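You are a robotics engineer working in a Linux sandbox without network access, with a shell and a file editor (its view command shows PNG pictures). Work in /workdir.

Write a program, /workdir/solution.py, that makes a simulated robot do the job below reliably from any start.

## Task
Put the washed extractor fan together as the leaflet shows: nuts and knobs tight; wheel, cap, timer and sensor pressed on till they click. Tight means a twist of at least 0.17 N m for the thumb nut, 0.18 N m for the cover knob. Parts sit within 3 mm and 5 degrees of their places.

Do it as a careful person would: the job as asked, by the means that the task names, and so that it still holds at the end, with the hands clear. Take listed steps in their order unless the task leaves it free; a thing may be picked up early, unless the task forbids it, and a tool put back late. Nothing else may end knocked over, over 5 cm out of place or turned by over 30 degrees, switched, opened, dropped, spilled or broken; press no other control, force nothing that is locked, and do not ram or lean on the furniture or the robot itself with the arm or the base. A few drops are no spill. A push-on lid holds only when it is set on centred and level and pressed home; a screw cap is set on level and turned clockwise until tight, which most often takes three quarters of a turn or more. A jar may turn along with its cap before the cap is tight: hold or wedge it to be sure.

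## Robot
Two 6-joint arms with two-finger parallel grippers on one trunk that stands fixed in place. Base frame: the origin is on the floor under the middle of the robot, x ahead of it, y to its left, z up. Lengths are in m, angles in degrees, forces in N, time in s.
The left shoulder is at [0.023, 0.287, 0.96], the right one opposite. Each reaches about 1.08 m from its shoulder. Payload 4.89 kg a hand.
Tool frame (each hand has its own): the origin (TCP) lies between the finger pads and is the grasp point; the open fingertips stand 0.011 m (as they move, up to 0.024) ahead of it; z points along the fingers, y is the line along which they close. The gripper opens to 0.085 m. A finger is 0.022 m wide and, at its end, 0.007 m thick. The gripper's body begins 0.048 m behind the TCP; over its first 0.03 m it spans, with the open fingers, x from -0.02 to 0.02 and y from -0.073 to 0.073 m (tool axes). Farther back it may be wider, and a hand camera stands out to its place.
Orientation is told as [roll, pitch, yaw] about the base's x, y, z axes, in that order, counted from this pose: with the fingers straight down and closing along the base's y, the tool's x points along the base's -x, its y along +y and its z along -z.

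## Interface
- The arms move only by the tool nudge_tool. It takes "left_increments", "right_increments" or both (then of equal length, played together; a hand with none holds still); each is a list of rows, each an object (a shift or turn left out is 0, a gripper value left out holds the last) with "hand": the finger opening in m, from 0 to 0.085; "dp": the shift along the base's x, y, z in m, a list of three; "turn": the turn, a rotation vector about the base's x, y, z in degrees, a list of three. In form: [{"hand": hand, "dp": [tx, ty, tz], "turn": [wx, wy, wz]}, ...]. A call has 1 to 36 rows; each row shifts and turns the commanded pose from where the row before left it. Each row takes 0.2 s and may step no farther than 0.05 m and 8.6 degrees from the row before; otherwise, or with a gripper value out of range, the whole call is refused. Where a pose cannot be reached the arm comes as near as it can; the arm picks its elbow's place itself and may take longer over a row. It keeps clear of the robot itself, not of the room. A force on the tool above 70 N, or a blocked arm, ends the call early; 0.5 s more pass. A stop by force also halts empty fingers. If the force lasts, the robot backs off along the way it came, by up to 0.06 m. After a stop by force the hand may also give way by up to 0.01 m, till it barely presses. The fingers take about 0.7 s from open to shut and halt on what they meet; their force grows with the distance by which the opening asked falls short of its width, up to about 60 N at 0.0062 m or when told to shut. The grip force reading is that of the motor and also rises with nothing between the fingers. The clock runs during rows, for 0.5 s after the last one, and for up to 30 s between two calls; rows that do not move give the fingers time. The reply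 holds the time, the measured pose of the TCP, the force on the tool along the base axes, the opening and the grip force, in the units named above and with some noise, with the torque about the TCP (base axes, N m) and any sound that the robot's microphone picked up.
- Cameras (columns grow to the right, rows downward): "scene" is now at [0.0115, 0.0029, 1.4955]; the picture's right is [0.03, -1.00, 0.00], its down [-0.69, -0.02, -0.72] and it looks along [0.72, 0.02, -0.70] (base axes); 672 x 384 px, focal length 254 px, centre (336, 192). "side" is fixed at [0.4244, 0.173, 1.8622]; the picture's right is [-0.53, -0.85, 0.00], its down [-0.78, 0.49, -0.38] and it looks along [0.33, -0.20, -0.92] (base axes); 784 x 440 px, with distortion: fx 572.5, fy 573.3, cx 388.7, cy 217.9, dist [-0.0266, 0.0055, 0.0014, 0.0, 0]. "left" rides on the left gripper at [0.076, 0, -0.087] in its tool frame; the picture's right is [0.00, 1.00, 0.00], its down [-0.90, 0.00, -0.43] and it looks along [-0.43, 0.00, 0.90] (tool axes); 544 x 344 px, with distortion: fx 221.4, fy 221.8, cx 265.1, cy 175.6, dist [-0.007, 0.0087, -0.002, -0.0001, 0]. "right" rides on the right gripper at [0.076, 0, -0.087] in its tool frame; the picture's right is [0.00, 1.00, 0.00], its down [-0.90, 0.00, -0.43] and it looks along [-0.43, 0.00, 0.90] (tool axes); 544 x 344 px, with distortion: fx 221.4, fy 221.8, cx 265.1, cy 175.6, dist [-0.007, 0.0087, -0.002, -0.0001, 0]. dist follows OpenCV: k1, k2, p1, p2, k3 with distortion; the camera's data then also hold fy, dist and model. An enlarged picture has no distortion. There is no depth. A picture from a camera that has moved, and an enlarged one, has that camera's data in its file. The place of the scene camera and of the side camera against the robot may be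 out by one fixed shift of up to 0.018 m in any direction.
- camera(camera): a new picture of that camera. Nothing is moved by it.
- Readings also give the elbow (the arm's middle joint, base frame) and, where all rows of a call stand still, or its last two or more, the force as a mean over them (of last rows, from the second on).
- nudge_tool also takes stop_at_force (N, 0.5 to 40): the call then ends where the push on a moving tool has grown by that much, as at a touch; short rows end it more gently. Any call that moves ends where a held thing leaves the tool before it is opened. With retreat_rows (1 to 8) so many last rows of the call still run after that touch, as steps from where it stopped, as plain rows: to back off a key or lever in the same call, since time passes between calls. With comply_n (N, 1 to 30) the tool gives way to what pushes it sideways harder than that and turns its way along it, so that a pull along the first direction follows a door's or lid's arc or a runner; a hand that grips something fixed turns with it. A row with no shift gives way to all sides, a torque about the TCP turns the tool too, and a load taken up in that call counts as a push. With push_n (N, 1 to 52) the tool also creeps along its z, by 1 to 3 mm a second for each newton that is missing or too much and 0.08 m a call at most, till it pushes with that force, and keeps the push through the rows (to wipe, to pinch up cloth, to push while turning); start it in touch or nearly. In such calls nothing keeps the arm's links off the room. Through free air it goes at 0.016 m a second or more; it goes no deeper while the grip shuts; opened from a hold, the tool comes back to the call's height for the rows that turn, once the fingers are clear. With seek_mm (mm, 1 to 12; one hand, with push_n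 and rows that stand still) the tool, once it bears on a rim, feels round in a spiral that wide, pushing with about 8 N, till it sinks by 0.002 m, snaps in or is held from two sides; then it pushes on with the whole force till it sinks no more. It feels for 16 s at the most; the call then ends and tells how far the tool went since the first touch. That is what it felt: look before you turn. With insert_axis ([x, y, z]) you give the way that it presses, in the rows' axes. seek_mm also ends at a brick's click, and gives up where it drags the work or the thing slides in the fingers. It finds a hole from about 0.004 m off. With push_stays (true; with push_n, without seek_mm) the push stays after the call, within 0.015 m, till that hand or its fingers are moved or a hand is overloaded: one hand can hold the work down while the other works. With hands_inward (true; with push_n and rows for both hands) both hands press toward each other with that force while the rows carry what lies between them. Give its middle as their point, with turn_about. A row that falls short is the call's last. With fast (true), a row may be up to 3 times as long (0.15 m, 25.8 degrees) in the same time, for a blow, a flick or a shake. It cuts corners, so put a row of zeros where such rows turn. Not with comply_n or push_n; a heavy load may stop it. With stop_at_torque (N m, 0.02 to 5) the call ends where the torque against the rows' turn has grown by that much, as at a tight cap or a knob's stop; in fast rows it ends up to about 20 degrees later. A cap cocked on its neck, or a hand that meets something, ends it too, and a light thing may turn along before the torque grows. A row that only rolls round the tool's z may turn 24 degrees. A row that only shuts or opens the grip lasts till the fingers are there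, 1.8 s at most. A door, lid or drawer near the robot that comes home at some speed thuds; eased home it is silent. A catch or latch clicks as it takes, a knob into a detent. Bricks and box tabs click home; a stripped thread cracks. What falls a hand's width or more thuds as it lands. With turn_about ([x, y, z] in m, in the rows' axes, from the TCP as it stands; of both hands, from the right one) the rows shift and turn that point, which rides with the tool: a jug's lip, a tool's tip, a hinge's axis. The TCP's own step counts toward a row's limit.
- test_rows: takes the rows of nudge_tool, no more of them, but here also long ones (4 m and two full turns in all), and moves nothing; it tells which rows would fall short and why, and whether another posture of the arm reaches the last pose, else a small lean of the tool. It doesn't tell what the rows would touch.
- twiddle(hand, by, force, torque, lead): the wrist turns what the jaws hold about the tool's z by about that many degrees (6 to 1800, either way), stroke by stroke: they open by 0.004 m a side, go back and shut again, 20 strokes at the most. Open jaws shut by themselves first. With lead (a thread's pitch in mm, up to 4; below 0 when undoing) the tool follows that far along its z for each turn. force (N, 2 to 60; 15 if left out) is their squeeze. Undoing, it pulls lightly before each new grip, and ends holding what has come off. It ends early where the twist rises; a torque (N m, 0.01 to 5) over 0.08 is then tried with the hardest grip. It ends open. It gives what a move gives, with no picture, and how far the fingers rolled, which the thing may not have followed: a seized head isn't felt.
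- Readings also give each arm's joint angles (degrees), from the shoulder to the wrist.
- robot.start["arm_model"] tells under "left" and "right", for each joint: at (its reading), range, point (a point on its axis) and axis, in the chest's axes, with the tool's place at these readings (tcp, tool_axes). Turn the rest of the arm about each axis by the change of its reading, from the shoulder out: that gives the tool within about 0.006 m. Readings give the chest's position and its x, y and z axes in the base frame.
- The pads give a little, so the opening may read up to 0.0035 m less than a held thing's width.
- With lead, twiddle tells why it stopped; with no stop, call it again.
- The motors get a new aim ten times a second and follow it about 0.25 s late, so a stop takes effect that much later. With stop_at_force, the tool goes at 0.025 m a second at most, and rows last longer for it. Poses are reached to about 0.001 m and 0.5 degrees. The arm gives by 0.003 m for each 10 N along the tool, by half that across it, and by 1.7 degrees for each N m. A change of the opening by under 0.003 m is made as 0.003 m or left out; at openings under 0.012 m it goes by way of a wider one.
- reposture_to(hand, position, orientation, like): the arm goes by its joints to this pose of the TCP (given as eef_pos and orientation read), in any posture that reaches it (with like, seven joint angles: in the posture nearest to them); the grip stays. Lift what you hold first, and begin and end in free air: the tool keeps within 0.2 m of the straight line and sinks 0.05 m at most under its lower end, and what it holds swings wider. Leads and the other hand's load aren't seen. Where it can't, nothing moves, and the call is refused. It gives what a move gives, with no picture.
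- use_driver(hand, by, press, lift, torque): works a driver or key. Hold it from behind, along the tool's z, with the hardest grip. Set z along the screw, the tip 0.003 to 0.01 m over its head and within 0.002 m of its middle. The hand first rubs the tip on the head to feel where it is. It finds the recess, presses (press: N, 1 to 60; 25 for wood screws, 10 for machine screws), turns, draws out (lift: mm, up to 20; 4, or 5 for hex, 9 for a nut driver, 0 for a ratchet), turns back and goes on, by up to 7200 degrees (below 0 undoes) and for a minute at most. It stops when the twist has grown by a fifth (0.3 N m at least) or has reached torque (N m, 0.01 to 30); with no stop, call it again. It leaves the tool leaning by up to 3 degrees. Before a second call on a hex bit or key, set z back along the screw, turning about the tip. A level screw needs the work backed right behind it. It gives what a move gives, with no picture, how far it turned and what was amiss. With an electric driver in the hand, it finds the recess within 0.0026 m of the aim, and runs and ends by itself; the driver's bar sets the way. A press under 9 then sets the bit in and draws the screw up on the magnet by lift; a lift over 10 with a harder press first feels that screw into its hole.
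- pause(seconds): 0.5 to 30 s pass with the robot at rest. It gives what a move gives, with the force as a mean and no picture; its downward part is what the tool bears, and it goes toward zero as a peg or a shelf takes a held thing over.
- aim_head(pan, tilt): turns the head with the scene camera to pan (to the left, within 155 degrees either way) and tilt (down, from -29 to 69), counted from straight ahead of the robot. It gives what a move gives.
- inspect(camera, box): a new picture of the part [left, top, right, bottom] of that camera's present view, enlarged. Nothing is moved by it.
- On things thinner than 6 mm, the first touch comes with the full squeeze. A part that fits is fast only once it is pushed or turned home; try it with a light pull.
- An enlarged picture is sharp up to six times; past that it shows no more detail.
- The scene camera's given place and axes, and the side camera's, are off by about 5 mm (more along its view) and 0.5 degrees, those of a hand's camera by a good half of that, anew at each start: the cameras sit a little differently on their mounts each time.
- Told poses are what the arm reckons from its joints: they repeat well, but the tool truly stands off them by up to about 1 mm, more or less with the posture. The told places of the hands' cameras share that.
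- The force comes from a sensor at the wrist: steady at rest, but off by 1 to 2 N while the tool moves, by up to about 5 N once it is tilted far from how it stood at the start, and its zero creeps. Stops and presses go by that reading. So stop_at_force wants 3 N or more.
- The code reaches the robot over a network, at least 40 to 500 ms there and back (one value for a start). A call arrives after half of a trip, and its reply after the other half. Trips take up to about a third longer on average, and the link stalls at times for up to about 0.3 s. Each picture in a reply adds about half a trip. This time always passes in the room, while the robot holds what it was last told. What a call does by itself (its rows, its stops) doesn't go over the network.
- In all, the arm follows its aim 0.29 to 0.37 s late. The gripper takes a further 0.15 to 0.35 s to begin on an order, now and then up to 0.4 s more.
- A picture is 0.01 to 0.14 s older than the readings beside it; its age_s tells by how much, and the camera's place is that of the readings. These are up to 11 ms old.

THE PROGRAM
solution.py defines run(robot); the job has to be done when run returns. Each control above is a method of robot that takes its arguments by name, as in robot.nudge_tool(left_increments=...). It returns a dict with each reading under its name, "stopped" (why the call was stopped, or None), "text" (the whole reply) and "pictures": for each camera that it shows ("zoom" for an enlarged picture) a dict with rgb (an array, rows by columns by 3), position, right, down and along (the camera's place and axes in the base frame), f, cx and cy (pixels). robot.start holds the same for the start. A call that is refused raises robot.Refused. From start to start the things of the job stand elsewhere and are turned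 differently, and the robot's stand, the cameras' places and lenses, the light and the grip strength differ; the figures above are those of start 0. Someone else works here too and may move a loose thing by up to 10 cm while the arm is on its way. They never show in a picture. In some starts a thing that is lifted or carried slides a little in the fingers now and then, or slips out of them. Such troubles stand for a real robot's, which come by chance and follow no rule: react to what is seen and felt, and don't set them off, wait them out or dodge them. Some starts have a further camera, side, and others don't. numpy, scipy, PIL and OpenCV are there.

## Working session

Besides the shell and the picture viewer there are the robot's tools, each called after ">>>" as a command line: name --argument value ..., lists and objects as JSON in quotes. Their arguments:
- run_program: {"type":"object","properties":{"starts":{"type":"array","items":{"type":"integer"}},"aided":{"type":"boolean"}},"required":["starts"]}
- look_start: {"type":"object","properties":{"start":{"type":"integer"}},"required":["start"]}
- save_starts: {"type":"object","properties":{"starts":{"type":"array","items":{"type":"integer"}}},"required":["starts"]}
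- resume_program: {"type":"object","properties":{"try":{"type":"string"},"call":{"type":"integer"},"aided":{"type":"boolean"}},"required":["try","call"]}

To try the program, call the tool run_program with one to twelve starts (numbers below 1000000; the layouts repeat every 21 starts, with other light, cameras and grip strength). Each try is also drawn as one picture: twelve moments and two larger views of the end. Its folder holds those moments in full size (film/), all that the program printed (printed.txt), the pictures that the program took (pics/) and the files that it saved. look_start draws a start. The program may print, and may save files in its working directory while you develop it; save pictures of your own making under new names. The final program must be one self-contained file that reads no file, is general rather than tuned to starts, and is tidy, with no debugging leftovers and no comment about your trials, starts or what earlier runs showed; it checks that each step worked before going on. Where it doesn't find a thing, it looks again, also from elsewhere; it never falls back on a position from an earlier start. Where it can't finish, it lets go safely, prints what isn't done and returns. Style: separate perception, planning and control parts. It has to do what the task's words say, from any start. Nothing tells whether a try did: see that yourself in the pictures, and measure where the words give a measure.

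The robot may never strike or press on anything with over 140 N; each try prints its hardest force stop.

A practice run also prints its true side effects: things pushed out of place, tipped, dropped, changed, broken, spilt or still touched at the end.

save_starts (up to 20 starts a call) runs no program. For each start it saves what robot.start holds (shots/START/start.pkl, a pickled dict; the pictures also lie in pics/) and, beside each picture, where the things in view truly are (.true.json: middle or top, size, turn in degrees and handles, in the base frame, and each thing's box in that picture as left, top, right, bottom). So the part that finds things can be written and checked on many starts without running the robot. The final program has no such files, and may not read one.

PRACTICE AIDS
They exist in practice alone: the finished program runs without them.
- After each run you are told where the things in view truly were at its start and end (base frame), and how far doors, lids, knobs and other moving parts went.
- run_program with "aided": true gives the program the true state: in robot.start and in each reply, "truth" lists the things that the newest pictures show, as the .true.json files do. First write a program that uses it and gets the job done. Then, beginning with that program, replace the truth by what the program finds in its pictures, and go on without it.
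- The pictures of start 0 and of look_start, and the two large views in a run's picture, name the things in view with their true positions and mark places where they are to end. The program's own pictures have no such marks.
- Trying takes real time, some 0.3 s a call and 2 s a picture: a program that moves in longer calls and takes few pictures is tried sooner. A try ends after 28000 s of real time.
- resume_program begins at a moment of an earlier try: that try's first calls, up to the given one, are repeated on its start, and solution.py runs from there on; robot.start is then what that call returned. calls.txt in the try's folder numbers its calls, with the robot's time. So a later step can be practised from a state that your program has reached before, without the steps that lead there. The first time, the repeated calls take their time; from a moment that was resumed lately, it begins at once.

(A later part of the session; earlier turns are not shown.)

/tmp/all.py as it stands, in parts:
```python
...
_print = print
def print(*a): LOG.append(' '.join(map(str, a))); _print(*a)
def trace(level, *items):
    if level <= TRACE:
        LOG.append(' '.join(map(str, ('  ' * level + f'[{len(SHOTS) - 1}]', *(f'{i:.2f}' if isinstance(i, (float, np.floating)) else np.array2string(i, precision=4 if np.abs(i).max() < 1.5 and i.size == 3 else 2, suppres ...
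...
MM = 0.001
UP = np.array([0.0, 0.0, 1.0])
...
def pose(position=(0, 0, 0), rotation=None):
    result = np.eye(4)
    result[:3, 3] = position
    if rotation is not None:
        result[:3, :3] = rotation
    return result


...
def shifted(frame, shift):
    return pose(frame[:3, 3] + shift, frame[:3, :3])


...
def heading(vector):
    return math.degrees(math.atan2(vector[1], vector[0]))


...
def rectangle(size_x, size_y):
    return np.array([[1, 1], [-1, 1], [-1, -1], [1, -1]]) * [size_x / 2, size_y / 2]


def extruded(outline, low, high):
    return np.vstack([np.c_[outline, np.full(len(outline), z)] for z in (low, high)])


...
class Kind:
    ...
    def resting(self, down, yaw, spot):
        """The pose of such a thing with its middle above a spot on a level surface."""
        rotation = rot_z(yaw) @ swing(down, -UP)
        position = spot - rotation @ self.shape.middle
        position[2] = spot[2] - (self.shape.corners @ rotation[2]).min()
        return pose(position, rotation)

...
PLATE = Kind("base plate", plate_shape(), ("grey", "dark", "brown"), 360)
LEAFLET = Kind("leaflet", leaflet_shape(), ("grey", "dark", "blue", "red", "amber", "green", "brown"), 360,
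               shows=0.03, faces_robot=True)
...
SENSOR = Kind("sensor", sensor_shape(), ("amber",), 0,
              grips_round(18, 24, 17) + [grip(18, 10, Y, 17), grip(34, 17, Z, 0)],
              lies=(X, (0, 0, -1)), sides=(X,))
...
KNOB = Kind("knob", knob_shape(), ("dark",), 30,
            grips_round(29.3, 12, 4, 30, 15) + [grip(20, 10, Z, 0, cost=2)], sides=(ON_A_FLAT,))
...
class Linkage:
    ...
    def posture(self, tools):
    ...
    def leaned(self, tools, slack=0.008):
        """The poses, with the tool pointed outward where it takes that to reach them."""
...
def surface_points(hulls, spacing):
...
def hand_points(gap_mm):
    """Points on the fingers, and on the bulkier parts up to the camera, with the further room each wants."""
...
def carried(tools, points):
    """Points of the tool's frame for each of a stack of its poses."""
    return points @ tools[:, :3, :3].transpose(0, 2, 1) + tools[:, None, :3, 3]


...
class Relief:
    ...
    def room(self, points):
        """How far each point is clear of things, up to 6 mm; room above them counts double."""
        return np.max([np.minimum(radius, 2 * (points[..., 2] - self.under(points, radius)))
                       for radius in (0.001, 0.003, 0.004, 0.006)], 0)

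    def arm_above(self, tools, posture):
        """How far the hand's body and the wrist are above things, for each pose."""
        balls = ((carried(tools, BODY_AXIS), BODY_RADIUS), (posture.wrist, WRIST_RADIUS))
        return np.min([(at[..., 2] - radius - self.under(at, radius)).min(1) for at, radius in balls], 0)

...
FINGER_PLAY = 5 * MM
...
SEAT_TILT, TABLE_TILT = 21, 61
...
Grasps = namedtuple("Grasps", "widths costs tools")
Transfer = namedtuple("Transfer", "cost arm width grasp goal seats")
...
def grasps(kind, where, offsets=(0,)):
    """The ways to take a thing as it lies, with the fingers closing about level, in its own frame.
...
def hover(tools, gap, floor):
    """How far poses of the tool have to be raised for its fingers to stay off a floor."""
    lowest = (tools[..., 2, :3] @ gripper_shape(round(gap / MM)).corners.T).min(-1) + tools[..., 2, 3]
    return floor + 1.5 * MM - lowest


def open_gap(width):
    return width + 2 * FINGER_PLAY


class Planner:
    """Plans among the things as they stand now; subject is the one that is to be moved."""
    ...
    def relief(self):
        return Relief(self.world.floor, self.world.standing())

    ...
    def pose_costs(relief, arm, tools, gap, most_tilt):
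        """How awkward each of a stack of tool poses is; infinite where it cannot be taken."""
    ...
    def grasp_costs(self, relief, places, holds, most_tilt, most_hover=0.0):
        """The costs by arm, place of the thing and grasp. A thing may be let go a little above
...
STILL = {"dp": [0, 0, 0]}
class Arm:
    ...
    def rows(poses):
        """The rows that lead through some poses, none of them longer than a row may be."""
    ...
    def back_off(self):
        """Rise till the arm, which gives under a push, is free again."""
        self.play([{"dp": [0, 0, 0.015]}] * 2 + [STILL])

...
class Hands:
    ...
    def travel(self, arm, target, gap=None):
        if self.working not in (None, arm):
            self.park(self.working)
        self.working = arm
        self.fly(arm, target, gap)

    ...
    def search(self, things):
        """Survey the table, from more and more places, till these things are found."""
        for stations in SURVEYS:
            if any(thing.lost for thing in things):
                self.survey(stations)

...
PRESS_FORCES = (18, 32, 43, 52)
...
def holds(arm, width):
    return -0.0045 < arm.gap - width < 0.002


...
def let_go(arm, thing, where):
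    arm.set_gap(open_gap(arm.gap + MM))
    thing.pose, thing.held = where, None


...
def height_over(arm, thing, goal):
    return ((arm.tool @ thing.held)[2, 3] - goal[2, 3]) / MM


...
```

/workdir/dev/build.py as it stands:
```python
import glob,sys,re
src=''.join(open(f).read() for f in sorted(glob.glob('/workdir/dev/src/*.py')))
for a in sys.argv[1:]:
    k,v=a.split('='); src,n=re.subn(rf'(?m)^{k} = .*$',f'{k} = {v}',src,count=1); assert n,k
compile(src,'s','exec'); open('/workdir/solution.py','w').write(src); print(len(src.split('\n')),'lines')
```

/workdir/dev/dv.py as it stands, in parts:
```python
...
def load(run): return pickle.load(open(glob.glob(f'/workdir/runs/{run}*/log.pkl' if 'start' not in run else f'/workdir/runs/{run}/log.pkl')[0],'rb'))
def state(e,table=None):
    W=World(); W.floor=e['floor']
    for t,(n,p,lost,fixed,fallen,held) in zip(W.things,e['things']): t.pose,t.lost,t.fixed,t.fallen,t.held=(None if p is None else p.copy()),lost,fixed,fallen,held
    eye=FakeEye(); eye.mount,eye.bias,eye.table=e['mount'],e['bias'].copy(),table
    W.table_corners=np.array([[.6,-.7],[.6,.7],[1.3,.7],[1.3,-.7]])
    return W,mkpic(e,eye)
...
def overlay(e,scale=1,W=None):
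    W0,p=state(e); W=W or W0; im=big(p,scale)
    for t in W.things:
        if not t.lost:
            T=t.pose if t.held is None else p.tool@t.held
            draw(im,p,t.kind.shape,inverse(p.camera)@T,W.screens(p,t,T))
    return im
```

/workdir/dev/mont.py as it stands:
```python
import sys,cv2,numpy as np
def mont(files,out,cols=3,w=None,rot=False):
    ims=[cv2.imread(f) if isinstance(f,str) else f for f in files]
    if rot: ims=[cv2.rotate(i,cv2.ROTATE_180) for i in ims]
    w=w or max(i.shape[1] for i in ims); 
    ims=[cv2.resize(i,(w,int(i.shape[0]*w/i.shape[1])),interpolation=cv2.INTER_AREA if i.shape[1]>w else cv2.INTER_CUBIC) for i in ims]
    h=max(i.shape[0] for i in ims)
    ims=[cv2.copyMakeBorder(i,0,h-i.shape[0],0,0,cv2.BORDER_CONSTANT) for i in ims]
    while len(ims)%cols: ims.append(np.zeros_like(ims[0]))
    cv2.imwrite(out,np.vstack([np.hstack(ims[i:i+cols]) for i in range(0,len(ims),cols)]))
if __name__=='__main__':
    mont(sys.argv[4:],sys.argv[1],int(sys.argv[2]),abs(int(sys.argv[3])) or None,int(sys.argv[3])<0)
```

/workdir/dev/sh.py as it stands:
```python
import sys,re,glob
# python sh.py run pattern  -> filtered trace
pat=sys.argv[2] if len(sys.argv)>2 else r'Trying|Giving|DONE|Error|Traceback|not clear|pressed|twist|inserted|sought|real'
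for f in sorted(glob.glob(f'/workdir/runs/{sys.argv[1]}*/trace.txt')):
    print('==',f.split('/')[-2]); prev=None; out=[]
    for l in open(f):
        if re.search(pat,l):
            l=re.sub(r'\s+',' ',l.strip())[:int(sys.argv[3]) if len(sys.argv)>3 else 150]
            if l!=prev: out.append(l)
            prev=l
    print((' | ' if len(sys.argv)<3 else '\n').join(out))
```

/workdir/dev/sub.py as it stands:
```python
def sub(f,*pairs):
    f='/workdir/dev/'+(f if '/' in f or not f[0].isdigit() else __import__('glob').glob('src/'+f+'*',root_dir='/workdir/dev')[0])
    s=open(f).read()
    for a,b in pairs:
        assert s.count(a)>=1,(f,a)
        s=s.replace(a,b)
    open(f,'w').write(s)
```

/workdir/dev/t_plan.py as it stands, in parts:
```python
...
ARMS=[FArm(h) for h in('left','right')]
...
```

View /tmp/a.png

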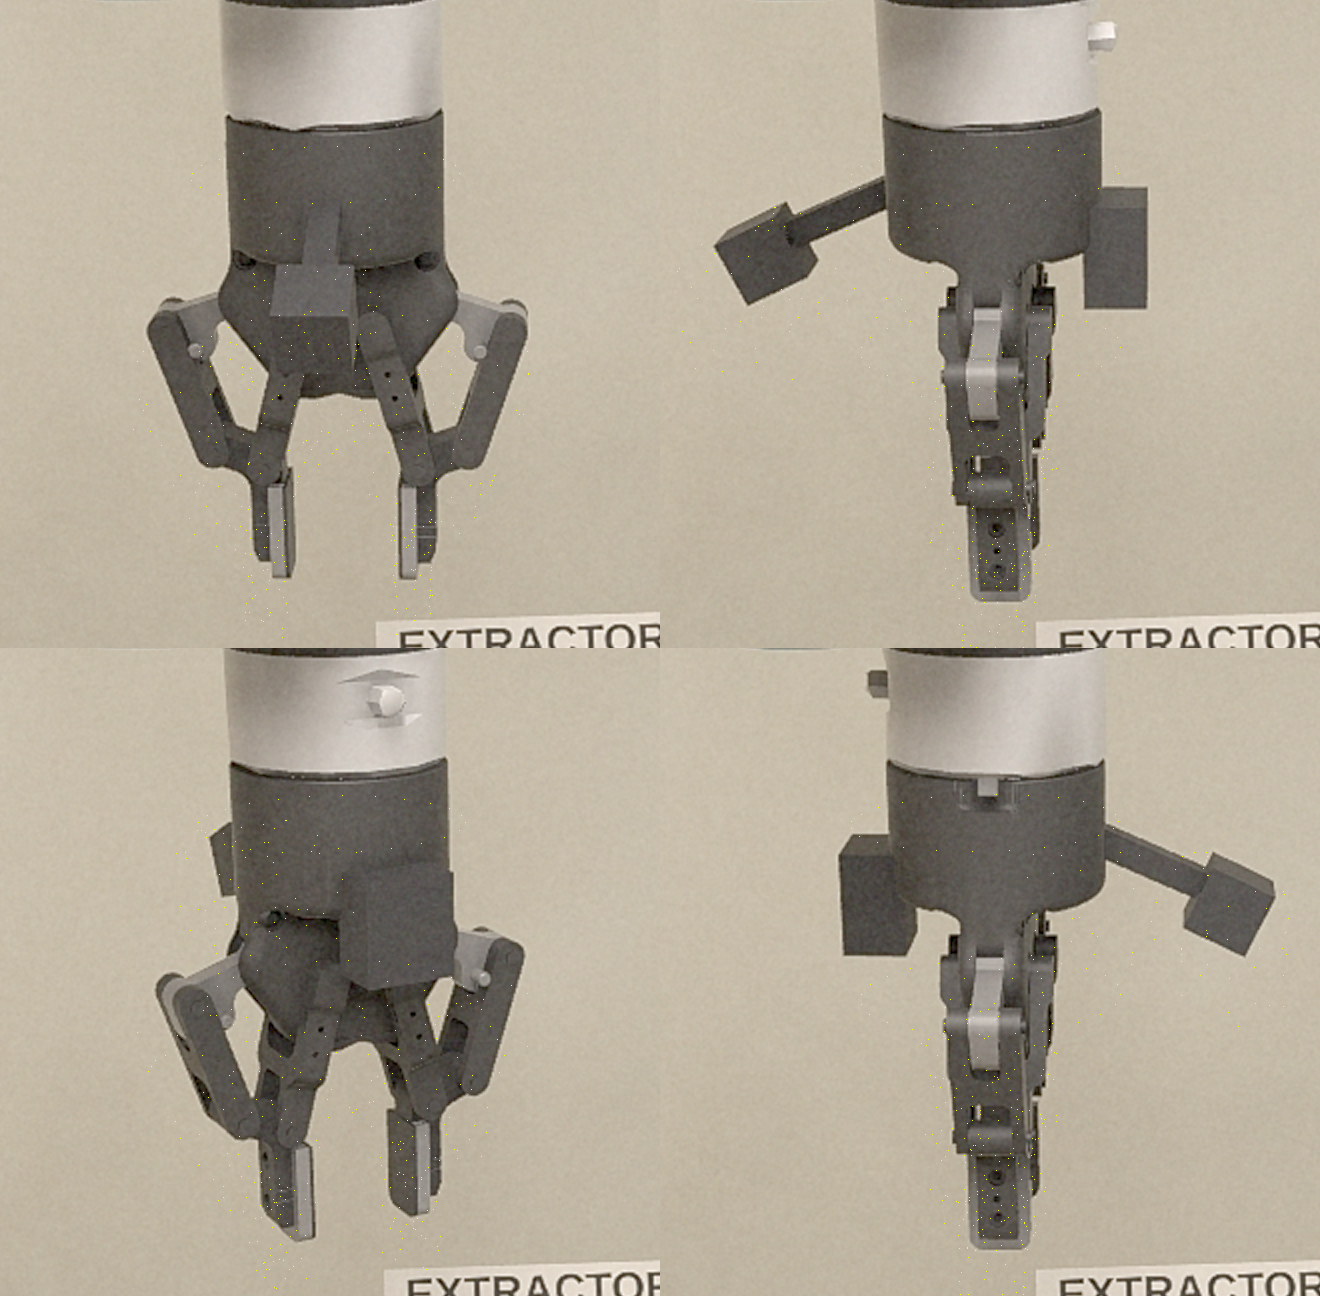

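```bash
cd /workdir/dev; python - <<'E'
import re,glob
for f in sorted(glob.glob('/workdir/runs/022_start*/trace.txt'))+glob.glob('/workdir/runs/021_start[0125]/trace.txt'):
    L=open(f).read().split('\n'); seq=[]; out=[]
    for i,l in enumerate(L):
        m=re.search(r"\{'(push_n|stop_at_force)': ([\d.]+)\} \[([^\]]*)\] \[[^\]]*\] F \[([^\]]*)\]",l)
        if m:
            p=[float(x) for x in m[3].split()]; F=[float(x) for x in m[4].split()]
            if m[1]=='stop_at_force': seq=[]; z0=p[2]
            else: seq.append(f"{m[2]}:{(z0-p[2])*1e3:.1f}({F[0]:.0f},{F[2]:.0f}){'*' if 'snap' in l else ''}{'!'+re.search(r'limit at (\d+)',l)[1] if 'limit' in l else ''}")
        if 'pressed to' in l: cur=' '.join(seq)+' ='+l.split()[-2]
        if 'DONE' in l and any(k in l for k in ('wheel','cap','sensor','timer')): out.append((l.split()[2],cur))
    for k,c in out: print(k,f.split('/')[-2][4:],c)
E

```

```text
wheel start10 18:0.2(-3,16) 32:0.3(-7,31) 43:1.3(-9,42)* =0.10
cap start10 18:0.1(-1,17) 32:1.3(-6,30)* =0.20
sensor start10 18:0.3(-3,18) 32:1.1(-5,29)* =0.00
timer start10 18:2.6(-5,14) 32:7.7(-0,1)*!70 =-1.50
wheel start11 18:0.2(-4,17) 32:1.3(-8,30)* =0.00
cap start11 18:0.5(-3,18) 32:1.5(-5,30)* =0.20
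sensor start11 18:0.4(-5,18) 32:1.4(-9,31)* =-0.20
timer start11 18:2.0(-4,15) 32:6.3(-7,28)* =-2.00
wheel start12 18:0.1(-4,18) =0.30
cap start12 18:1.6(-3,16)* =0.20
sensor start12 18:0.4(-4,17) 32:1.4(-9,31)* =0.10
timer start12 18:2.9(-3,14) 32:7.8(0,1)*!70 =-1.80
wheel start13 18:0.3(-1,19) 32:1.0(-4,30)* =0.20
cap start13 18:1.3(-2,15)* =0.20
sensor start13 18:1.1(-5,17)* =-0.10
timer start13 18:3.0(-3,14) 32:4.8(-6,28) 43:8.1(-1,3)*!119 =-1.50
wheel start14 18:0.3(-2,18) 32:1.3(-4,30)* =-0.20
cap start14 18:0.5(-2,18) 32:1.8(-4,30)* =0.00
wheel start4 18:0.2(-4,17) 32:0.5(-7,31) 43:1.1(-10,41)* =0.40
cap start4 18:1.4(-2,15)* =0.60
wheel start6 18:0.1(-4,17) 32:0.4(-7,31) 43:1.3(-11,40)* =0.40
cap start6 18:1.8(-3,17)* =0.30
sensor start6 18:0.4(-4,19) 32:1.4(-8,31)* =0.00
timer start6 18:2.6(-4,16) 32:7.7(-6,24)* =-1.60
wheel start7 18:0.3(-3,16) 32:1.3(-7,31)* =0.10
cap start7 18:0.5(-3,18) 32:1.6(-7,31)* =0.20
sensor start7 18:0.4(-3,17) 32:1.6(-8,31)* =-0.10
timer start7 18:3.0(-4,14) 32:8.0(-8,26)* =-1.90
wheel start8 18:0.2(-2,17) 32:0.4(-3,30) 43:1.5(-6,40)* =0.20
cap start8 18:0.5(-3,17) 32:1.9(-7,30)* =0.20
sensor start8 18:0.2(-5,17) 32:1.5(-10,30)* =-0.10
timer start8 18:3.2(-2,13) 32:8.5(-5,23)* =-1.60
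wheel start9 18:0.3(-3,17) 32:1.5(-7,29)* =0.10
cap start9 18:0.6(-4,18) 32:1.4(-7,29)* =0.40
sensor start9 18:0.4(-4,16) 32:1.3(-9,30)* =0.10
timer start9 18:2.5(-4,16) 32:7.9(-6,24)* =-1.80
wheel start5 18:0.1(1,16) 32:0.6(-3,31) 43:1.1(-4,43)* =0.30
cap start5 18:0.4(-3,16) 32:1.4(-7,30)* =0.40
sensor start5 18:0.3(-4,18) 32:1.4(-7,30)* =0.20
timer start5 18:0.4(-4,18) 32:5.4(-5,23)* =-1.30
wheel start1 18:0.3(-2,16) 32:0.5(-8,31) 43:1.5(-10,40)* =0.10
cap start1 18:1.6(-3,14)* =0.30
sensor start1 18:0.3(-2,17) 32:1.4(-6,30)* =-0.10
timer start1 18:0.3(0,16) 32:5.6(-2,23)* =-1.70
wheel start2 18:0.2(-4,20) 32:0.3(-8,31) 43:0.4(-10,42) 52:1.4(-11,52)* =-0.00
cap start2 18:1.3(-2,15)* =0.20
sensor start2 18:0.4(-1,19) 32:1.5(-7,31)* =-0.20
wheel start0 18:0.2(-2,17) 32:0.4(-7,31) 43:1.3(-11,40)* =0.30
cap start0 18:1.4(-3,16)* =0.50
sensor start0 18:0.4(-2,19) 32:1.4(-5,29)* =0.10
```

```bash
cd /workdir; grep -n -E '88[0-9]\.[0-9]' runs/022_start13/calls.txt | cut -c1-200; head -3 runs/022_start13/calls.txt | cut -c1-200; cat > solution.py <<'E'
import numpy as np,re
S={"dp":[0,0,0]}
def show(tag,r):
    print(tag,r["left_eef_pos"],r["left_force"],r["left_finger_gap"],r["left_gripper_force"],re.findall(r"heard:.*|stopped.*",r["text"]))
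def run(robot):
    show('start',robot.start)
    for f in (18,25,32,38,43,52):
        r=robot.nudge_tool(left_increments=[S]*3,push_n=f); show(f,r)
        if 'snap' in r["text"] or r["stopped"]: break
    r=robot.nudge_tool(left_increments=[S]*3); show('rest',r)
E
```

```text
306:306 880.8 s nudge_tool
307:307 881.9 s nudge_tool
308:308 883.0 s nudge_tool
309:309 884.1 s nudge_tool
310:310 886.1 s nudge_tool
311:311 887.9 s nudge_tool
1 4.0 s nudge_tool
2 8.2 s nudge_tool
3 13.6 s nudge_tool
```

>>> resume_program --try "022_start13" --call 310 --aided true

```text
start 13: the program ran to its end; ended at 891 s after 4 calls; force stops 0; side effects: fan timer is still touched; picture: runs/024_start13/film.png
truly, at the start (base frame, m): fan motor middle [0.95, -0.077, 0.784], turned 159.0 degrees; filter cassette middle [0.658, -0.094, 0.765], turned 59.0 degrees; fan cover middle [0.819, 0.425, 0.798], turned 163.0 degrees; thumb nut middle [0.605, -0.024, 0.746], turned 23.0 degrees; thumb nut middle [0.708, -0.321, 0.746], turned 165.0 degrees; blower wheel middle [0.899, -0.317, 0.756], turned -128.0 degrees; shaft cap middle [0.73, -0.169, 0.746], turned -108.0 degrees; timer module middle [0.899, 0.141, 0.753], turned -169.0 degrees; humidity sensor middle [0.876, -0.165, 0.749], turned -82.0 degrees; cover knob middle [0.728, 0.258, 0.75], turned 180.0 degrees; cover knob middle [0.633, 0.108, 0.75], turned -52.0 degrees
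truly, at the end (base frame, m): fan motor middle [0.765, 0.116, 0.808], turned 90.0 degrees; filter cassette middle [0.658, -0.094, 0.765], turned 59.0 degrees; fan cover middle [0.819, 0.425, 0.798], turned 163.0 degrees; thumb nut middle [0.807, 0.116, 0.803], turned 17.0 degrees; thumb nut middle [0.723, 0.116, 0.803], turned 155.0 degrees; blower wheel middle [0.765, 0.116, 0.829], turned -98.0 degrees; shaft cap middle [0.765, 0.116, 0.851], turned -94.0 degrees; timer module middle [0.815, 0.04, 0.781], turned 90.0 degrees; humidity sensor middle [0.817, 0.178, 0.781], turned -105.0 degrees; cover knob middle [0.728, 0.258, 0.75], turned 180.0 degrees; cover knob middle [0.633, 0.108, 0.75], turned -52.0 degrees; leaflet middle [1.159, 0.043, 0.873], turned -74.0 degrees
start [0.8151, 0.0407, 0.8126] [0.1, 0.2, 0.4] 0.026 44.5 ["stopped in row 7 (left hand): the force on the tool changed by as much as was asked; the commanded pose now lies on the row's line, as far along as the tool got"]
18 [0.8152, 0.0406, 0.8097] [-4.2, 2.0, 14.8] 0.026 44.8 []
25 [0.815, 0.0404, 0.8088] [-6.5, 3.1, 23.1] 0.026 44.7 []
32 [0.8152, 0.0405, 0.8042] [-6.4, 3.1, 23.7] 0.026 45.1 ['heard: snap']
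rest [0.8152, 0.0405, 0.8042] [-6.9, 3.5, 24.0] 0.026 44.7 []
```

```bash
cd /workdir; sed -i 's/(18,25,32,38,43,52)/(25,52)/' solution.py
```

```text
(no output)
```

>>> resume_program --try "022_start13" --call 310 --aided true

```text
start 13: the program ran to its end; ended at 890 s after 3 calls; force stops 0; side effects: fan timer is still touched; picture: runs/025_start13/film.png
truly, at the start (base frame, m): fan motor middle [0.95, -0.077, 0.784], turned 159.0 degrees; filter cassette middle [0.658, -0.094, 0.765], turned 59.0 degrees; fan cover middle [0.819, 0.425, 0.798], turned 163.0 degrees; thumb nut middle [0.605, -0.024, 0.746], turned 23.0 degrees; thumb nut middle [0.708, -0.321, 0.746], turned 165.0 degrees; blower wheel middle [0.899, -0.317, 0.756], turned -128.0 degrees; shaft cap middle [0.73, -0.169, 0.746], turned -108.0 degrees; timer module middle [0.899, 0.141, 0.753], turned -169.0 degrees; humidity sensor middle [0.876, -0.165, 0.749], turned -82.0 degrees; cover knob middle [0.728, 0.258, 0.75], turned 180.0 degrees; cover knob middle [0.633, 0.108, 0.75], turned -52.0 degrees
truly, at the end (base frame, m): fan motor middle [0.765, 0.116, 0.808], turned 90.0 degrees; filter cassette middle [0.658, -0.094, 0.765], turned 59.0 degrees; fan cover middle [0.819, 0.425, 0.798], turned 163.0 degrees; thumb nut middle [0.807, 0.116, 0.803], turned 17.0 degrees; blower wheel middle [0.765, 0.116, 0.829], turned -98.0 degrees; shaft cap middle [0.765, 0.116, 0.851], turned -94.0 degrees; timer module middle [0.815, 0.04, 0.781], turned 90.0 degrees; cover knob middle [0.633, 0.108, 0.75], turned -52.0 degrees; leaflet middle [1.159, 0.043, 0.873], turned -74.0 degrees
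start [0.8151, 0.0407, 0.8126] [0.1, 0.2, 0.4] 0.026 44.5 ["stopped in row 7 (left hand): the force on the tool changed by as much as was asked; the commanded pose now lies on the row's line, as far along as the tool got"]
25 [0.8152, 0.0406, 0.8095] [-5.4, 2.5, 18.8] 0.026 44.8 []
52 [0.8152, 0.0404, 0.8039] [-10.9, 5.1, 39.7] 0.026 44.7 ['heard: snap']
rest [0.8152, 0.0404, 0.8038] [-10.9, 5.3, 39.6] 0.026 44.8 []
```

```bash
cd /workdir/dev; cat > t1.py <<'E'
from dv import *
ims=[]
for run in ('022_start4','022_start14'):
    L=load(run)
    for i in (len(L)-1, len(L)-2 if run.endswith('t4') else max(i for i,e in enumerate(L) if 'dist' in e['pic'])):
        e=L[i]; W,p=state(e); im=overlay(e); ims.append(cv2.resize(im,(544,344)))
    print([(t.kind.name,t.middle,heading(t.pose[:3,2]),heading(t.pose[:3,0])) for t in W.things if t.kind in (SENSOR,LEAFLET,KNOB,PLATE)])
cv2.imwrite('/tmp/a.png',np.vstack([np.hstack(ims[i:i+2]) for i in (0,2)]))
E
python t1.py; python sh.py 022_start4 . 170 | tail -22 | head -16; cat t_plan.py
```

```text
[('base plate', array([0.815, 0.05 , 0.808]), 0.0, 0.21328043417453713), ('leaflet', array([1.169, 0.003, 0.873]), 0.0, 4.8322171218127075), ('sensor', array([ 1.012, -0.064,  0.749]), -66.85917086908829, -66.85917086908829), ('knob', array([0.697, 0.295, 0.75 ]), 0.0, 0.1250910613367618), ('knob', array([0.692, 0.237, 0.75 ]), 0.0, 15.08579080522852)]
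[('base plate', array([ 0.765, -0.1  ,  0.808]), 0.0, -0.1888691969889044), ('leaflet', array([ 1.082, -0.084,  0.873]), 0.0, 10.631264005899341), ('sensor', array([ 0.653, -0.064,  0.749]), -133.52176798396624, -133.52176798396624), ('knob', array([0.675, 0.092, 0.75 ]), 0.0, -0.08633775452208856), ('knob', array([ 0.604, -0.1  ,  0.75 ]), 0.0, 0.23407620152328246)]
[54] measure cap support 0.96 share 0.80 moved [-0.07 0.21] turn -0.00
[54] left 749.30 6 {'stop_at_force': 5} [ 0.7396 -0.1042 0.7665] [ 0.2 0. -30. ] F [ 0.8 -0.1 0.9] T 0.02 gap 27.40
[55] held cap [-0.15 0.03 0.01 -0. -0.57 0. ] support 0.93 share 0.55 | free [-0.71 0.03 0.74 0. -1.46 0. ] 0.96
[55] align [-0.32 0.11] support 0.86 evidence 78.87 bias [-0.8943 -0.46 -0.5 ]
[55] left 764.00 8 {'stop_at_force': 6} [0.8165 0.0657 0.8728] [ 0. 0.6 -14.3] F [0.2 0.5 1.7] T 0.02 gap 18.00 stopped in row 8:
[55] inserted to 1.39 off [-0.01 -0.14]
[55] left 772.70 7 {'stop_at_force': 4} [0.8156 0.0661 0.883 ] [ 0.1 0. -14.3] F [0.4 0.3 1.4] T 0.02 gap 0.00 stopped in row 5:
[55] left 774.10 3 {'push_n': 18} [0.8157 0.066 0.8816] [ 0.1 -0.2 -14.3] F [-1.7 1.2 15.1] T 0.01 gap 0.00 heard: snap
[55] pressed to 0.60 True
[56] align [-0. -0.05] support 0.85 evidence 112.57 bias [-0.5779 -0.5713 -0.5 ]
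[56] seated cap [-0.06 0.02 -1.92 -0.19 -0.49 -0. ] height 1.08 support 0.91 share 0.80
[56] DONE cap 1.08 778.70
[56] plan sensor right cost 10.04 grasp [ 10.47 -28.11 0. 20.43] to [ 0.92 -0.133 0.749] [ -0. -30. 0. -0.] False
[57] confirm sensor score 0.90 shown 1.00 support 0.77 share 0.56 moved [-0.72 -0.97]
[58] measure sensor support 0.93 share 0.56 moved [-0.02 -0.15] turn 0.17
[58] plan sensor right cost 10.04 grasp [ 11.79 -27.59 0. 23.14] to [ 0.92 -0.133 0.749] [ -0. -30. 0. -0.] False
from dv import *
import dv; dv.TRACE=0
def world_of(k):
    st=pickle.load(open(f'/workdir/shots/{k}/start.pkl','rb')); T=alltruth([dict(truth=json.load(open(f))) for f in glob.glob(f'/workdir/shots/{k}/pics/*.true.json')]) if 0 else None
    L=survey_log(k); eyes={h:FakeEye() for h in ('left','right')}
    pics=[mkpic(e,eyes[e['hand']]) for e in L[:8]]; T=alltruth(L)
    W=World(); maps=[PaintMap(p) for p in pics]; [W._note_table(m) for m in maps]; W.find(W.plate,maps); W.plate.fixed=True
    for th in W.things[1:]:
        t=[t for t in T if KINDS[NAMES[t['name']]] is th.kind][0]; T.remove(t); th.pose=truepose(t); th.lost=False
    return W
ARMS=[FArm(h) for h in('left','right')]
def chain(W,th,seat):
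    o=''
    for n in range(6):
        try: tr=Planner(W,ARMS,th).transfer(W.seat_poses(seat))
        except Setback as e: o+=' FAIL '+str(e)[:12]; th.pose=W.seat_poses(seat)[0]; break
        a,b=th.pose@tr.grasp,tr.goal@tr.grasp; h=hover(b,open_gap(tr.width),.74)/MM
        o+=f' {tr.arm.side[0]}{angle_between(a[:3,2],-UP):.0f}/{angle_between(b[:3,2],-UP):.0f}:{tr.cost:.1f}'+(f'h{h:.0f}' if h>0 else '')+('' if tr.seats else f'@{tr.goal[0,3]:.2f}')
        th.pose=tr.goal
        if tr.seats: break
    return o
def go(k):
    W=world_of(k); out=[];t0=time.time()
    for seat in LEAFLET_STEPS:
        th=[t for t in W.things if t.kind is seat.kind and not t.fixed][0]; o=chain(W,th,seat); th.fixed=True
        if 'FAIL' in o or o.count(':')>1 or float(o.split(':')[1])>2: out.append(seat.kind.name[-5:]+o)
    dv._print(k,' | '.join(out),f'{time.time()-t0:.0f}s')
if __name__=='__main__':
    for k in sys.argv[1:]: go(int(k))
```

View /tmp/a.png

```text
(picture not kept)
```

```bash
cd /workdir/dev; python sh.py 022_start4 . 170 | tail -8 | head -4; cat > e.py <<'E'
from sub import sub
sub('52',('''    camera = [extruded(rectangle(36, 36) + (84, 0), -116, -78) * MM,
              extruded(rectangle(60, 36) + (45, 0), -130, -100) * MM]
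    fingers, bulk = surface_points(hulls[1:5], 0.006), surface_points(hulls[:1] + hulls[5:] + camera, 0.01)
''','''    fittings = [extruded(rectangle(36, 36) + (84, 0), -116, -78) * MM,
                extruded(rectangle(60, 36) + (45, 0), -130, -100) * MM,
                extruded(rectangle(26, 38) + (-42, 0), -126, -84) * MM]
    fingers, bulk = surface_points(hulls[1:5], 0.006), surface_points(hulls[:1] + hulls[5:] + fittings, 0.01)
'''))
E
python e.py; cat > t1.py <<'E'
from t_plan import *
def why(W,th):
    P=Planner(W,ARMS,th); H=grasps(th.kind,th.pose,(0,5,-5)); T=th.pose@H.tools
    for a in ARMS:
        po=a.linkage.posture(T); tilt=np.degrees(np.arccos(-T[:,2,2])); rows=[]
        for w in np.unique(H.widths):
            m=H.widths==w; pts,ex=hand_points(round(open_gap(w)/MM)); pm=a.linkage.posture(T[m])
            r=P.relief.room(carried(T[m],pts))-ex; ab=P.relief.arm_above(T[m],pm)
            for i in range(m.sum()):
                if pm.slack[i]>0 and abs(pm.roll[i])<165: rows.append((min(r[i].min(),ab[i])/MM,w/MM,tilt[m][i],pm.roll[i],pm.slack[i]/MM,r[i].min()/MM,ab[i]/MM,*pts[r[i].argmin()]/MM))
        rows.sort(reverse=True); dv._print(a.side,len(rows),'best slack',po.slack.max()); dv._print(np.array(rows[:4]).round(1))
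L=load('022_start4'); W,p=state(L[-1]); s=[t for t in W.things if t.kind is SENSOR][0]; s.pose=SENSOR.resting(X,15,np.array([1.015,0.023,.74])); s.lost=False; dv._print(heading(s.pose[:3,2])); why(W,s)
L=load('022_start14'); W,p=state(L[-1]); s=[t for t in W.things if t.kind is SENSOR][0]; why(W,s)
E
python t1.py
```

```text
[58] measure sensor support 0.93 share 0.56 moved [-0.02 -0.15] turn 0.17
[58] plan sensor right cost 10.04 grasp [ 11.79 -27.59 0. 23.14] to [ 0.92 -0.133 0.749] [ -0. -30. 0. -0.] False
[59] measure sensor support 0.14 share 0.54 moved [0.16 0.84] turn 179.76
Trying again: the sensor is not where it was
14.999999999999998
left 16 best slack 0.011238649425361569
[[-71.3  18.   45.  152.4  11.2   4.  -71.3 -11.   14.   23.6]
 [-71.3  18.   45.  -27.6  11.2 -54.9 -71.3 102.   18.  -78. ]
 [-71.4  18.   45.  152.6   7.6   4.  -71.4 -11.   14.   23.6]
 [-71.4  18.   45.  -27.4   7.6 -54.9 -71.4 102.   18.  -78. ]]
right 12 best slack 0.03679535598131256
[[-79.3  18.   45.    2.2  28.9 -54.9 -79.3 102.   18.  -78. ]
 [-79.3  18.   45.    2.2  24.  -54.9 -79.3 102.   18.  -78. ]
 [-79.3  18.   45.    2.2  19.1 -54.9 -79.3 102.   18.  -78. ]
 [-79.3  18.   45.    2.2  15.1 -54.9 -79.3 102.   18.  -78. ]]
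left 159 best slack 0.31833634841018765
[[  1.   18.   45.   88.6 150.1   1.   34.6  11.   27.   16.6]
 [  1.   18.   45.  -91.4 150.1   1.   34.6 -11.  -27.   16.6]
 [  1.   18.   30.   93.4 158.6   1.   53.6  11.   27.   16.6]
 [  1.   18.   30.  -86.6 158.6   1.   53.6 -11.  -27.   16.6]]
right 186 best slack 0.39128777020679717
[[  1.   18.   45.  151.2 391.2   1.   34.6  11.   27.   16.6]
 [  1.   18.   45.  -28.8 391.2   1.   34.6 -11.  -27.   16.6]
 [  1.   18.   30.  149.3 359.9   1.   53.6  11.   27.   16.6]
 [  1.   18.   30.  -30.7 359.9   1.   53.6 -11.  -27.   16.6]]
```

```bash
cd /workdir/dev; cat > e.py <<'E'
from sub import sub
sub('55',
("FINGER_PLAY = 5 * MM\n","FINGER_PLAY, TIGHT_PLAY, TIGHT_COST = 5 * MM, 2 * MM, 2.0\n"),
('''Transfer = namedtuple("Transfer", "cost arm width grasp goal seats")
Transfer.__doc__ = "grasp is the tool's pose in the thing's frame; seats tells whether the goal is the thing's seat."
''','''Transfer = namedtuple("Transfer", "cost arm width grasp goal seats gap", defaults=[None] * 6)
Transfer.__doc__ = """grasp is the tool's pose in the thing's frame, and gap the opening to come with;
seats tells whether the goal is the thing's seat."""
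'''),
('''def open_gap(width):
    return width + 2 * FINGER_PLAY
''','''def open_gap(width, play=FINGER_PLAY):
    return width + 2 * play
'''),
("    def grasp_costs(self, relief, places, holds, most_tilt, most_hover=0.0):","    def grasp_costs(self, relief, places, holds, most_tilt, most_hover=0.0, play=FINGER_PLAY):"),
('''            lift = np.clip(hover(tools, open_gap(width), self.world.floor), 0, most_hover)
            tools[:, 2, 3] += lift
            found = self.pose_costs(relief, arm, tools, open_gap(width), most_tilt) + np.sqrt(lift / MM)
''','''            lift = np.clip(hover(tools, open_gap(width, play), self.world.floor), 0, most_hover)
            tools[:, 2, 3] += lift
            found = self.pose_costs(relief, arm, tools, open_gap(width, play), most_tilt) + np.sqrt(lift / MM)
'''),
('''        return costs + holds.costs / 2
''','''        return costs + holds.costs / 2

    def pick_costs(self, holds):
        """The costs of taking the thing where it lies, with the usual opening and with a tight one."""
        return np.array([self.grasp_costs(self.relief, self.subject.pose[None], holds, TABLE_TILT, play=play) + cost
                         for play, cost in ((FINGER_PLAY, 0), (TIGHT_PLAY, TIGHT_COST))])
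'''),
("            return Transfer(np.inf, None, None, None, None, seats)\n","            return Transfer(np.inf)\n"),
("        picks = self.grasp_costs(self.relief, thing.pose[None], holds, TABLE_TILT)\n","        picks = self.pick_costs(holds).min(0)\n"),
('''to its place")
        return best
''','''to its place")
        usual, tight = self.pick_costs(Grasps(np.array([best.width]), 0, best.grasp[None]))[:, self.arms.index(best.arm)]
        return best._replace(gap=open_gap(best.width, TIGHT_PLAY if tight < usual else FINGER_PLAY))
'''))
sub('70',
("arm, grasp, gap = plan.arm, thing.pose @ plan.grasp, open_gap(plan.width)","arm, grasp, gap = plan.arm, thing.pose @ plan.grasp, plan.gap"),
("'cost', plan.cost, 'grasp'","'cost', plan.cost, 'gap', gap / MM, 'grasp'"),
("PRESS_FORCES = (18, 32, 43, 52)","PRESS_FORCES = (18, 26, 34, 43, 52)"),
('''def insert(hands, arm, thing, seat, goal):
    """Slip a held part into its seat, as far as it goes lightly, and let go of it."""
''','''def push_till_click(hands, arm):
    """Push straight down, harder step by step, till something clicks; then ease off."""
    for force in PRESS_FORCES:
        if hands.clicked or arm.play([STILL] * 3, push_n=force, insert_axis=DOWNWARD):
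            break
    arm.play([STILL] * 5, push_n=3, insert_axis=DOWNWARD)


def insert(hands, arm, thing, seat, goal):
    """Slip a held part into its seat, as far as it goes lightly, and let go of it. A part with a
    long snap is pushed home first, while the pads cushion the jolt."""
'''),
("seek_mm=4, insert_axis=[0, 0, -1])","seek_mm=4, insert_axis=DOWNWARD)"),
("HOME_MM = 2\n","HOME_MM = 2\nDOWNWARD = [0, 0, -1]\n"),
('''        height = height_over(arm, thing, goal)
        if height <= seat.slip:
            let_go(arm, thing, shifted(goal, UP * max(height, 0) * MM))
''','''        if height_over(arm, thing, goal) <= seat.slip:
            if seat.long_snap:
                push_till_click(hands, arm)
            let_go(arm, thing, shifted(goal, UP * max(height_over(arm, thing, goal), 0) * MM))
'''),
('''        for force in PRESS_FORCES:
            arm.play([STILL] * 3, push_n=force)
            if hands.clicked:
                break
    trace(0, 'pressed to', (arm.tool - tool)[2, 3] / MM, hands.clicked)
    arm.back_off()
    if not hands.clicked:
        hands.travel(arm, arm.linkage.leaned(shifted(tool, UP * 0.035), 0.003), 0.03)
''','''        push_till_click(hands, arm)
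    trace(0, 'pressed to', (arm.tool - tool)[2, 3] / MM, hands.clicked)
    arm.back_off()
    if not hands.clicked:
        hands.travel(arm, arm.linkage.leaned(shifted(tool, UP * 0.035), 0.003), 0.03)
'''))
sub('24',("CROSSWISE, press_gap=17)","CROSSWISE, press_gap=17, long_snap=True)"),
("    press_gap: float = None\n","    press_gap: float = None\n    long_snap: bool = False\n"))
sub('80',("    if seat.press_gap is not None:\n","    if seat.press_gap is not None and not hands.clicked:\n"),
('''            for arm in hands.arms:
                arm.clicks = 0
''',''),
('''handed on."""
''','''handed on."""
    for arm in hands.arms:
        arm.clicks = 0
'''))
E
python e.py; python build.py ATTEMPTS=6; cat > /tmp/probe.py <<'E'
import numpy as np,re
S={"dp":[0,0,0]}
def show(tag,r):
    print(tag,r["left_eef_pos"],r["left_force"],r["left_finger_gap"],r["left_gripper_force"],re.findall(r"heard:.*|stopped.*",r["text"]))
def run(robot):
    for f,n in ((18,3),(26,3),(34,3),(3,5)):
        r=robot.nudge_tool(left_increments=[S]*n,push_n=f,insert_axis=[0,0,-1]); show(f,r)
    r=robot.nudge_tool(left_increments=[{"hand":0.037},S,S]); show('open',r)
    r=robot.nudge_tool(left_increments=[{"dp":[0,0,0.02]},S,S]); show('up 20',r)
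E
cp /tmp/probe.py ../solution.py
```

```text
2157 lines
```

>>> resume_program --try "022_start13" --call 310 --aided true

```text
start 13: the program ran to its end; ended at 895 s after 6 calls; force stops 0; side effects: none; picture: runs/026_start13/film.png
truly, at the start (base frame, m): fan motor middle [0.95, -0.077, 0.784], turned 159.0 degrees; filter cassette middle [0.658, -0.094, 0.765], turned 59.0 degrees; fan cover middle [0.819, 0.425, 0.798], turned 163.0 degrees; thumb nut middle [0.605, -0.024, 0.746], turned 23.0 degrees; thumb nut middle [0.708, -0.321, 0.746], turned 165.0 degrees; blower wheel middle [0.899, -0.317, 0.756], turned -128.0 degrees; shaft cap middle [0.73, -0.169, 0.746], turned -108.0 degrees; timer module middle [0.899, 0.141, 0.753], turned -169.0 degrees; humidity sensor middle [0.876, -0.165, 0.749], turned -82.0 degrees; cover knob middle [0.728, 0.258, 0.75], turned 180.0 degrees; cover knob middle [0.633, 0.108, 0.75], turned -52.0 degrees
truly, at the end (base frame, m): fan motor middle [0.765, 0.116, 0.808], turned 90.0 degrees; filter cassette middle [0.658, -0.094, 0.765], turned 59.0 degrees; fan cover middle [0.819, 0.425, 0.798], turned 163.0 degrees; thumb nut middle [0.807, 0.116, 0.803], turned 17.0 degrees; blower wheel middle [0.765, 0.116, 0.829], turned -98.0 degrees; shaft cap middle [0.765, 0.116, 0.851], turned -94.0 degrees; timer module middle [0.815, 0.04, 0.781], turned 90.0 degrees; cover knob middle [0.633, 0.108, 0.75], turned -52.0 degrees; leaflet middle [1.159, 0.043, 0.873], turned -74.0 degrees
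18 [0.8151, 0.0407, 0.8097] [-4.2, -0.2, 15.0] 0.026 44.8 []
26 [0.8149, 0.0405, 0.8088] [-6.8, 1.5, 25.2] 0.026 44.7 []
34 [0.8152, 0.0405, 0.8042] [-6.1, 1.0, 27.5] 0.026 45.1 ['heard: snap']
3 [0.8152, 0.0405, 0.8042] [-0.6, 0.5, 3.1] 0.026 44.7 []
open [0.8151, 0.0412, 0.8029] [-0.4, 0.4, -0.3] 0.0369 0.1 []
up 20 [0.8147, 0.0412, 0.8233] [-0.2, 0.1, -0.6] 0.0369 0.1 []
```

```bash
cd /workdir/dev; python build.py ATTEMPTS=6; python t_plan.py 7 | cut -c1-200
```

```text
2157 lines
7 ensor r30/60:8.0@0.92 r0/0:0.5 | timer r45/45:7.6@0.81 r0/0:0.6 | knob l20/20:3.9 8s
```

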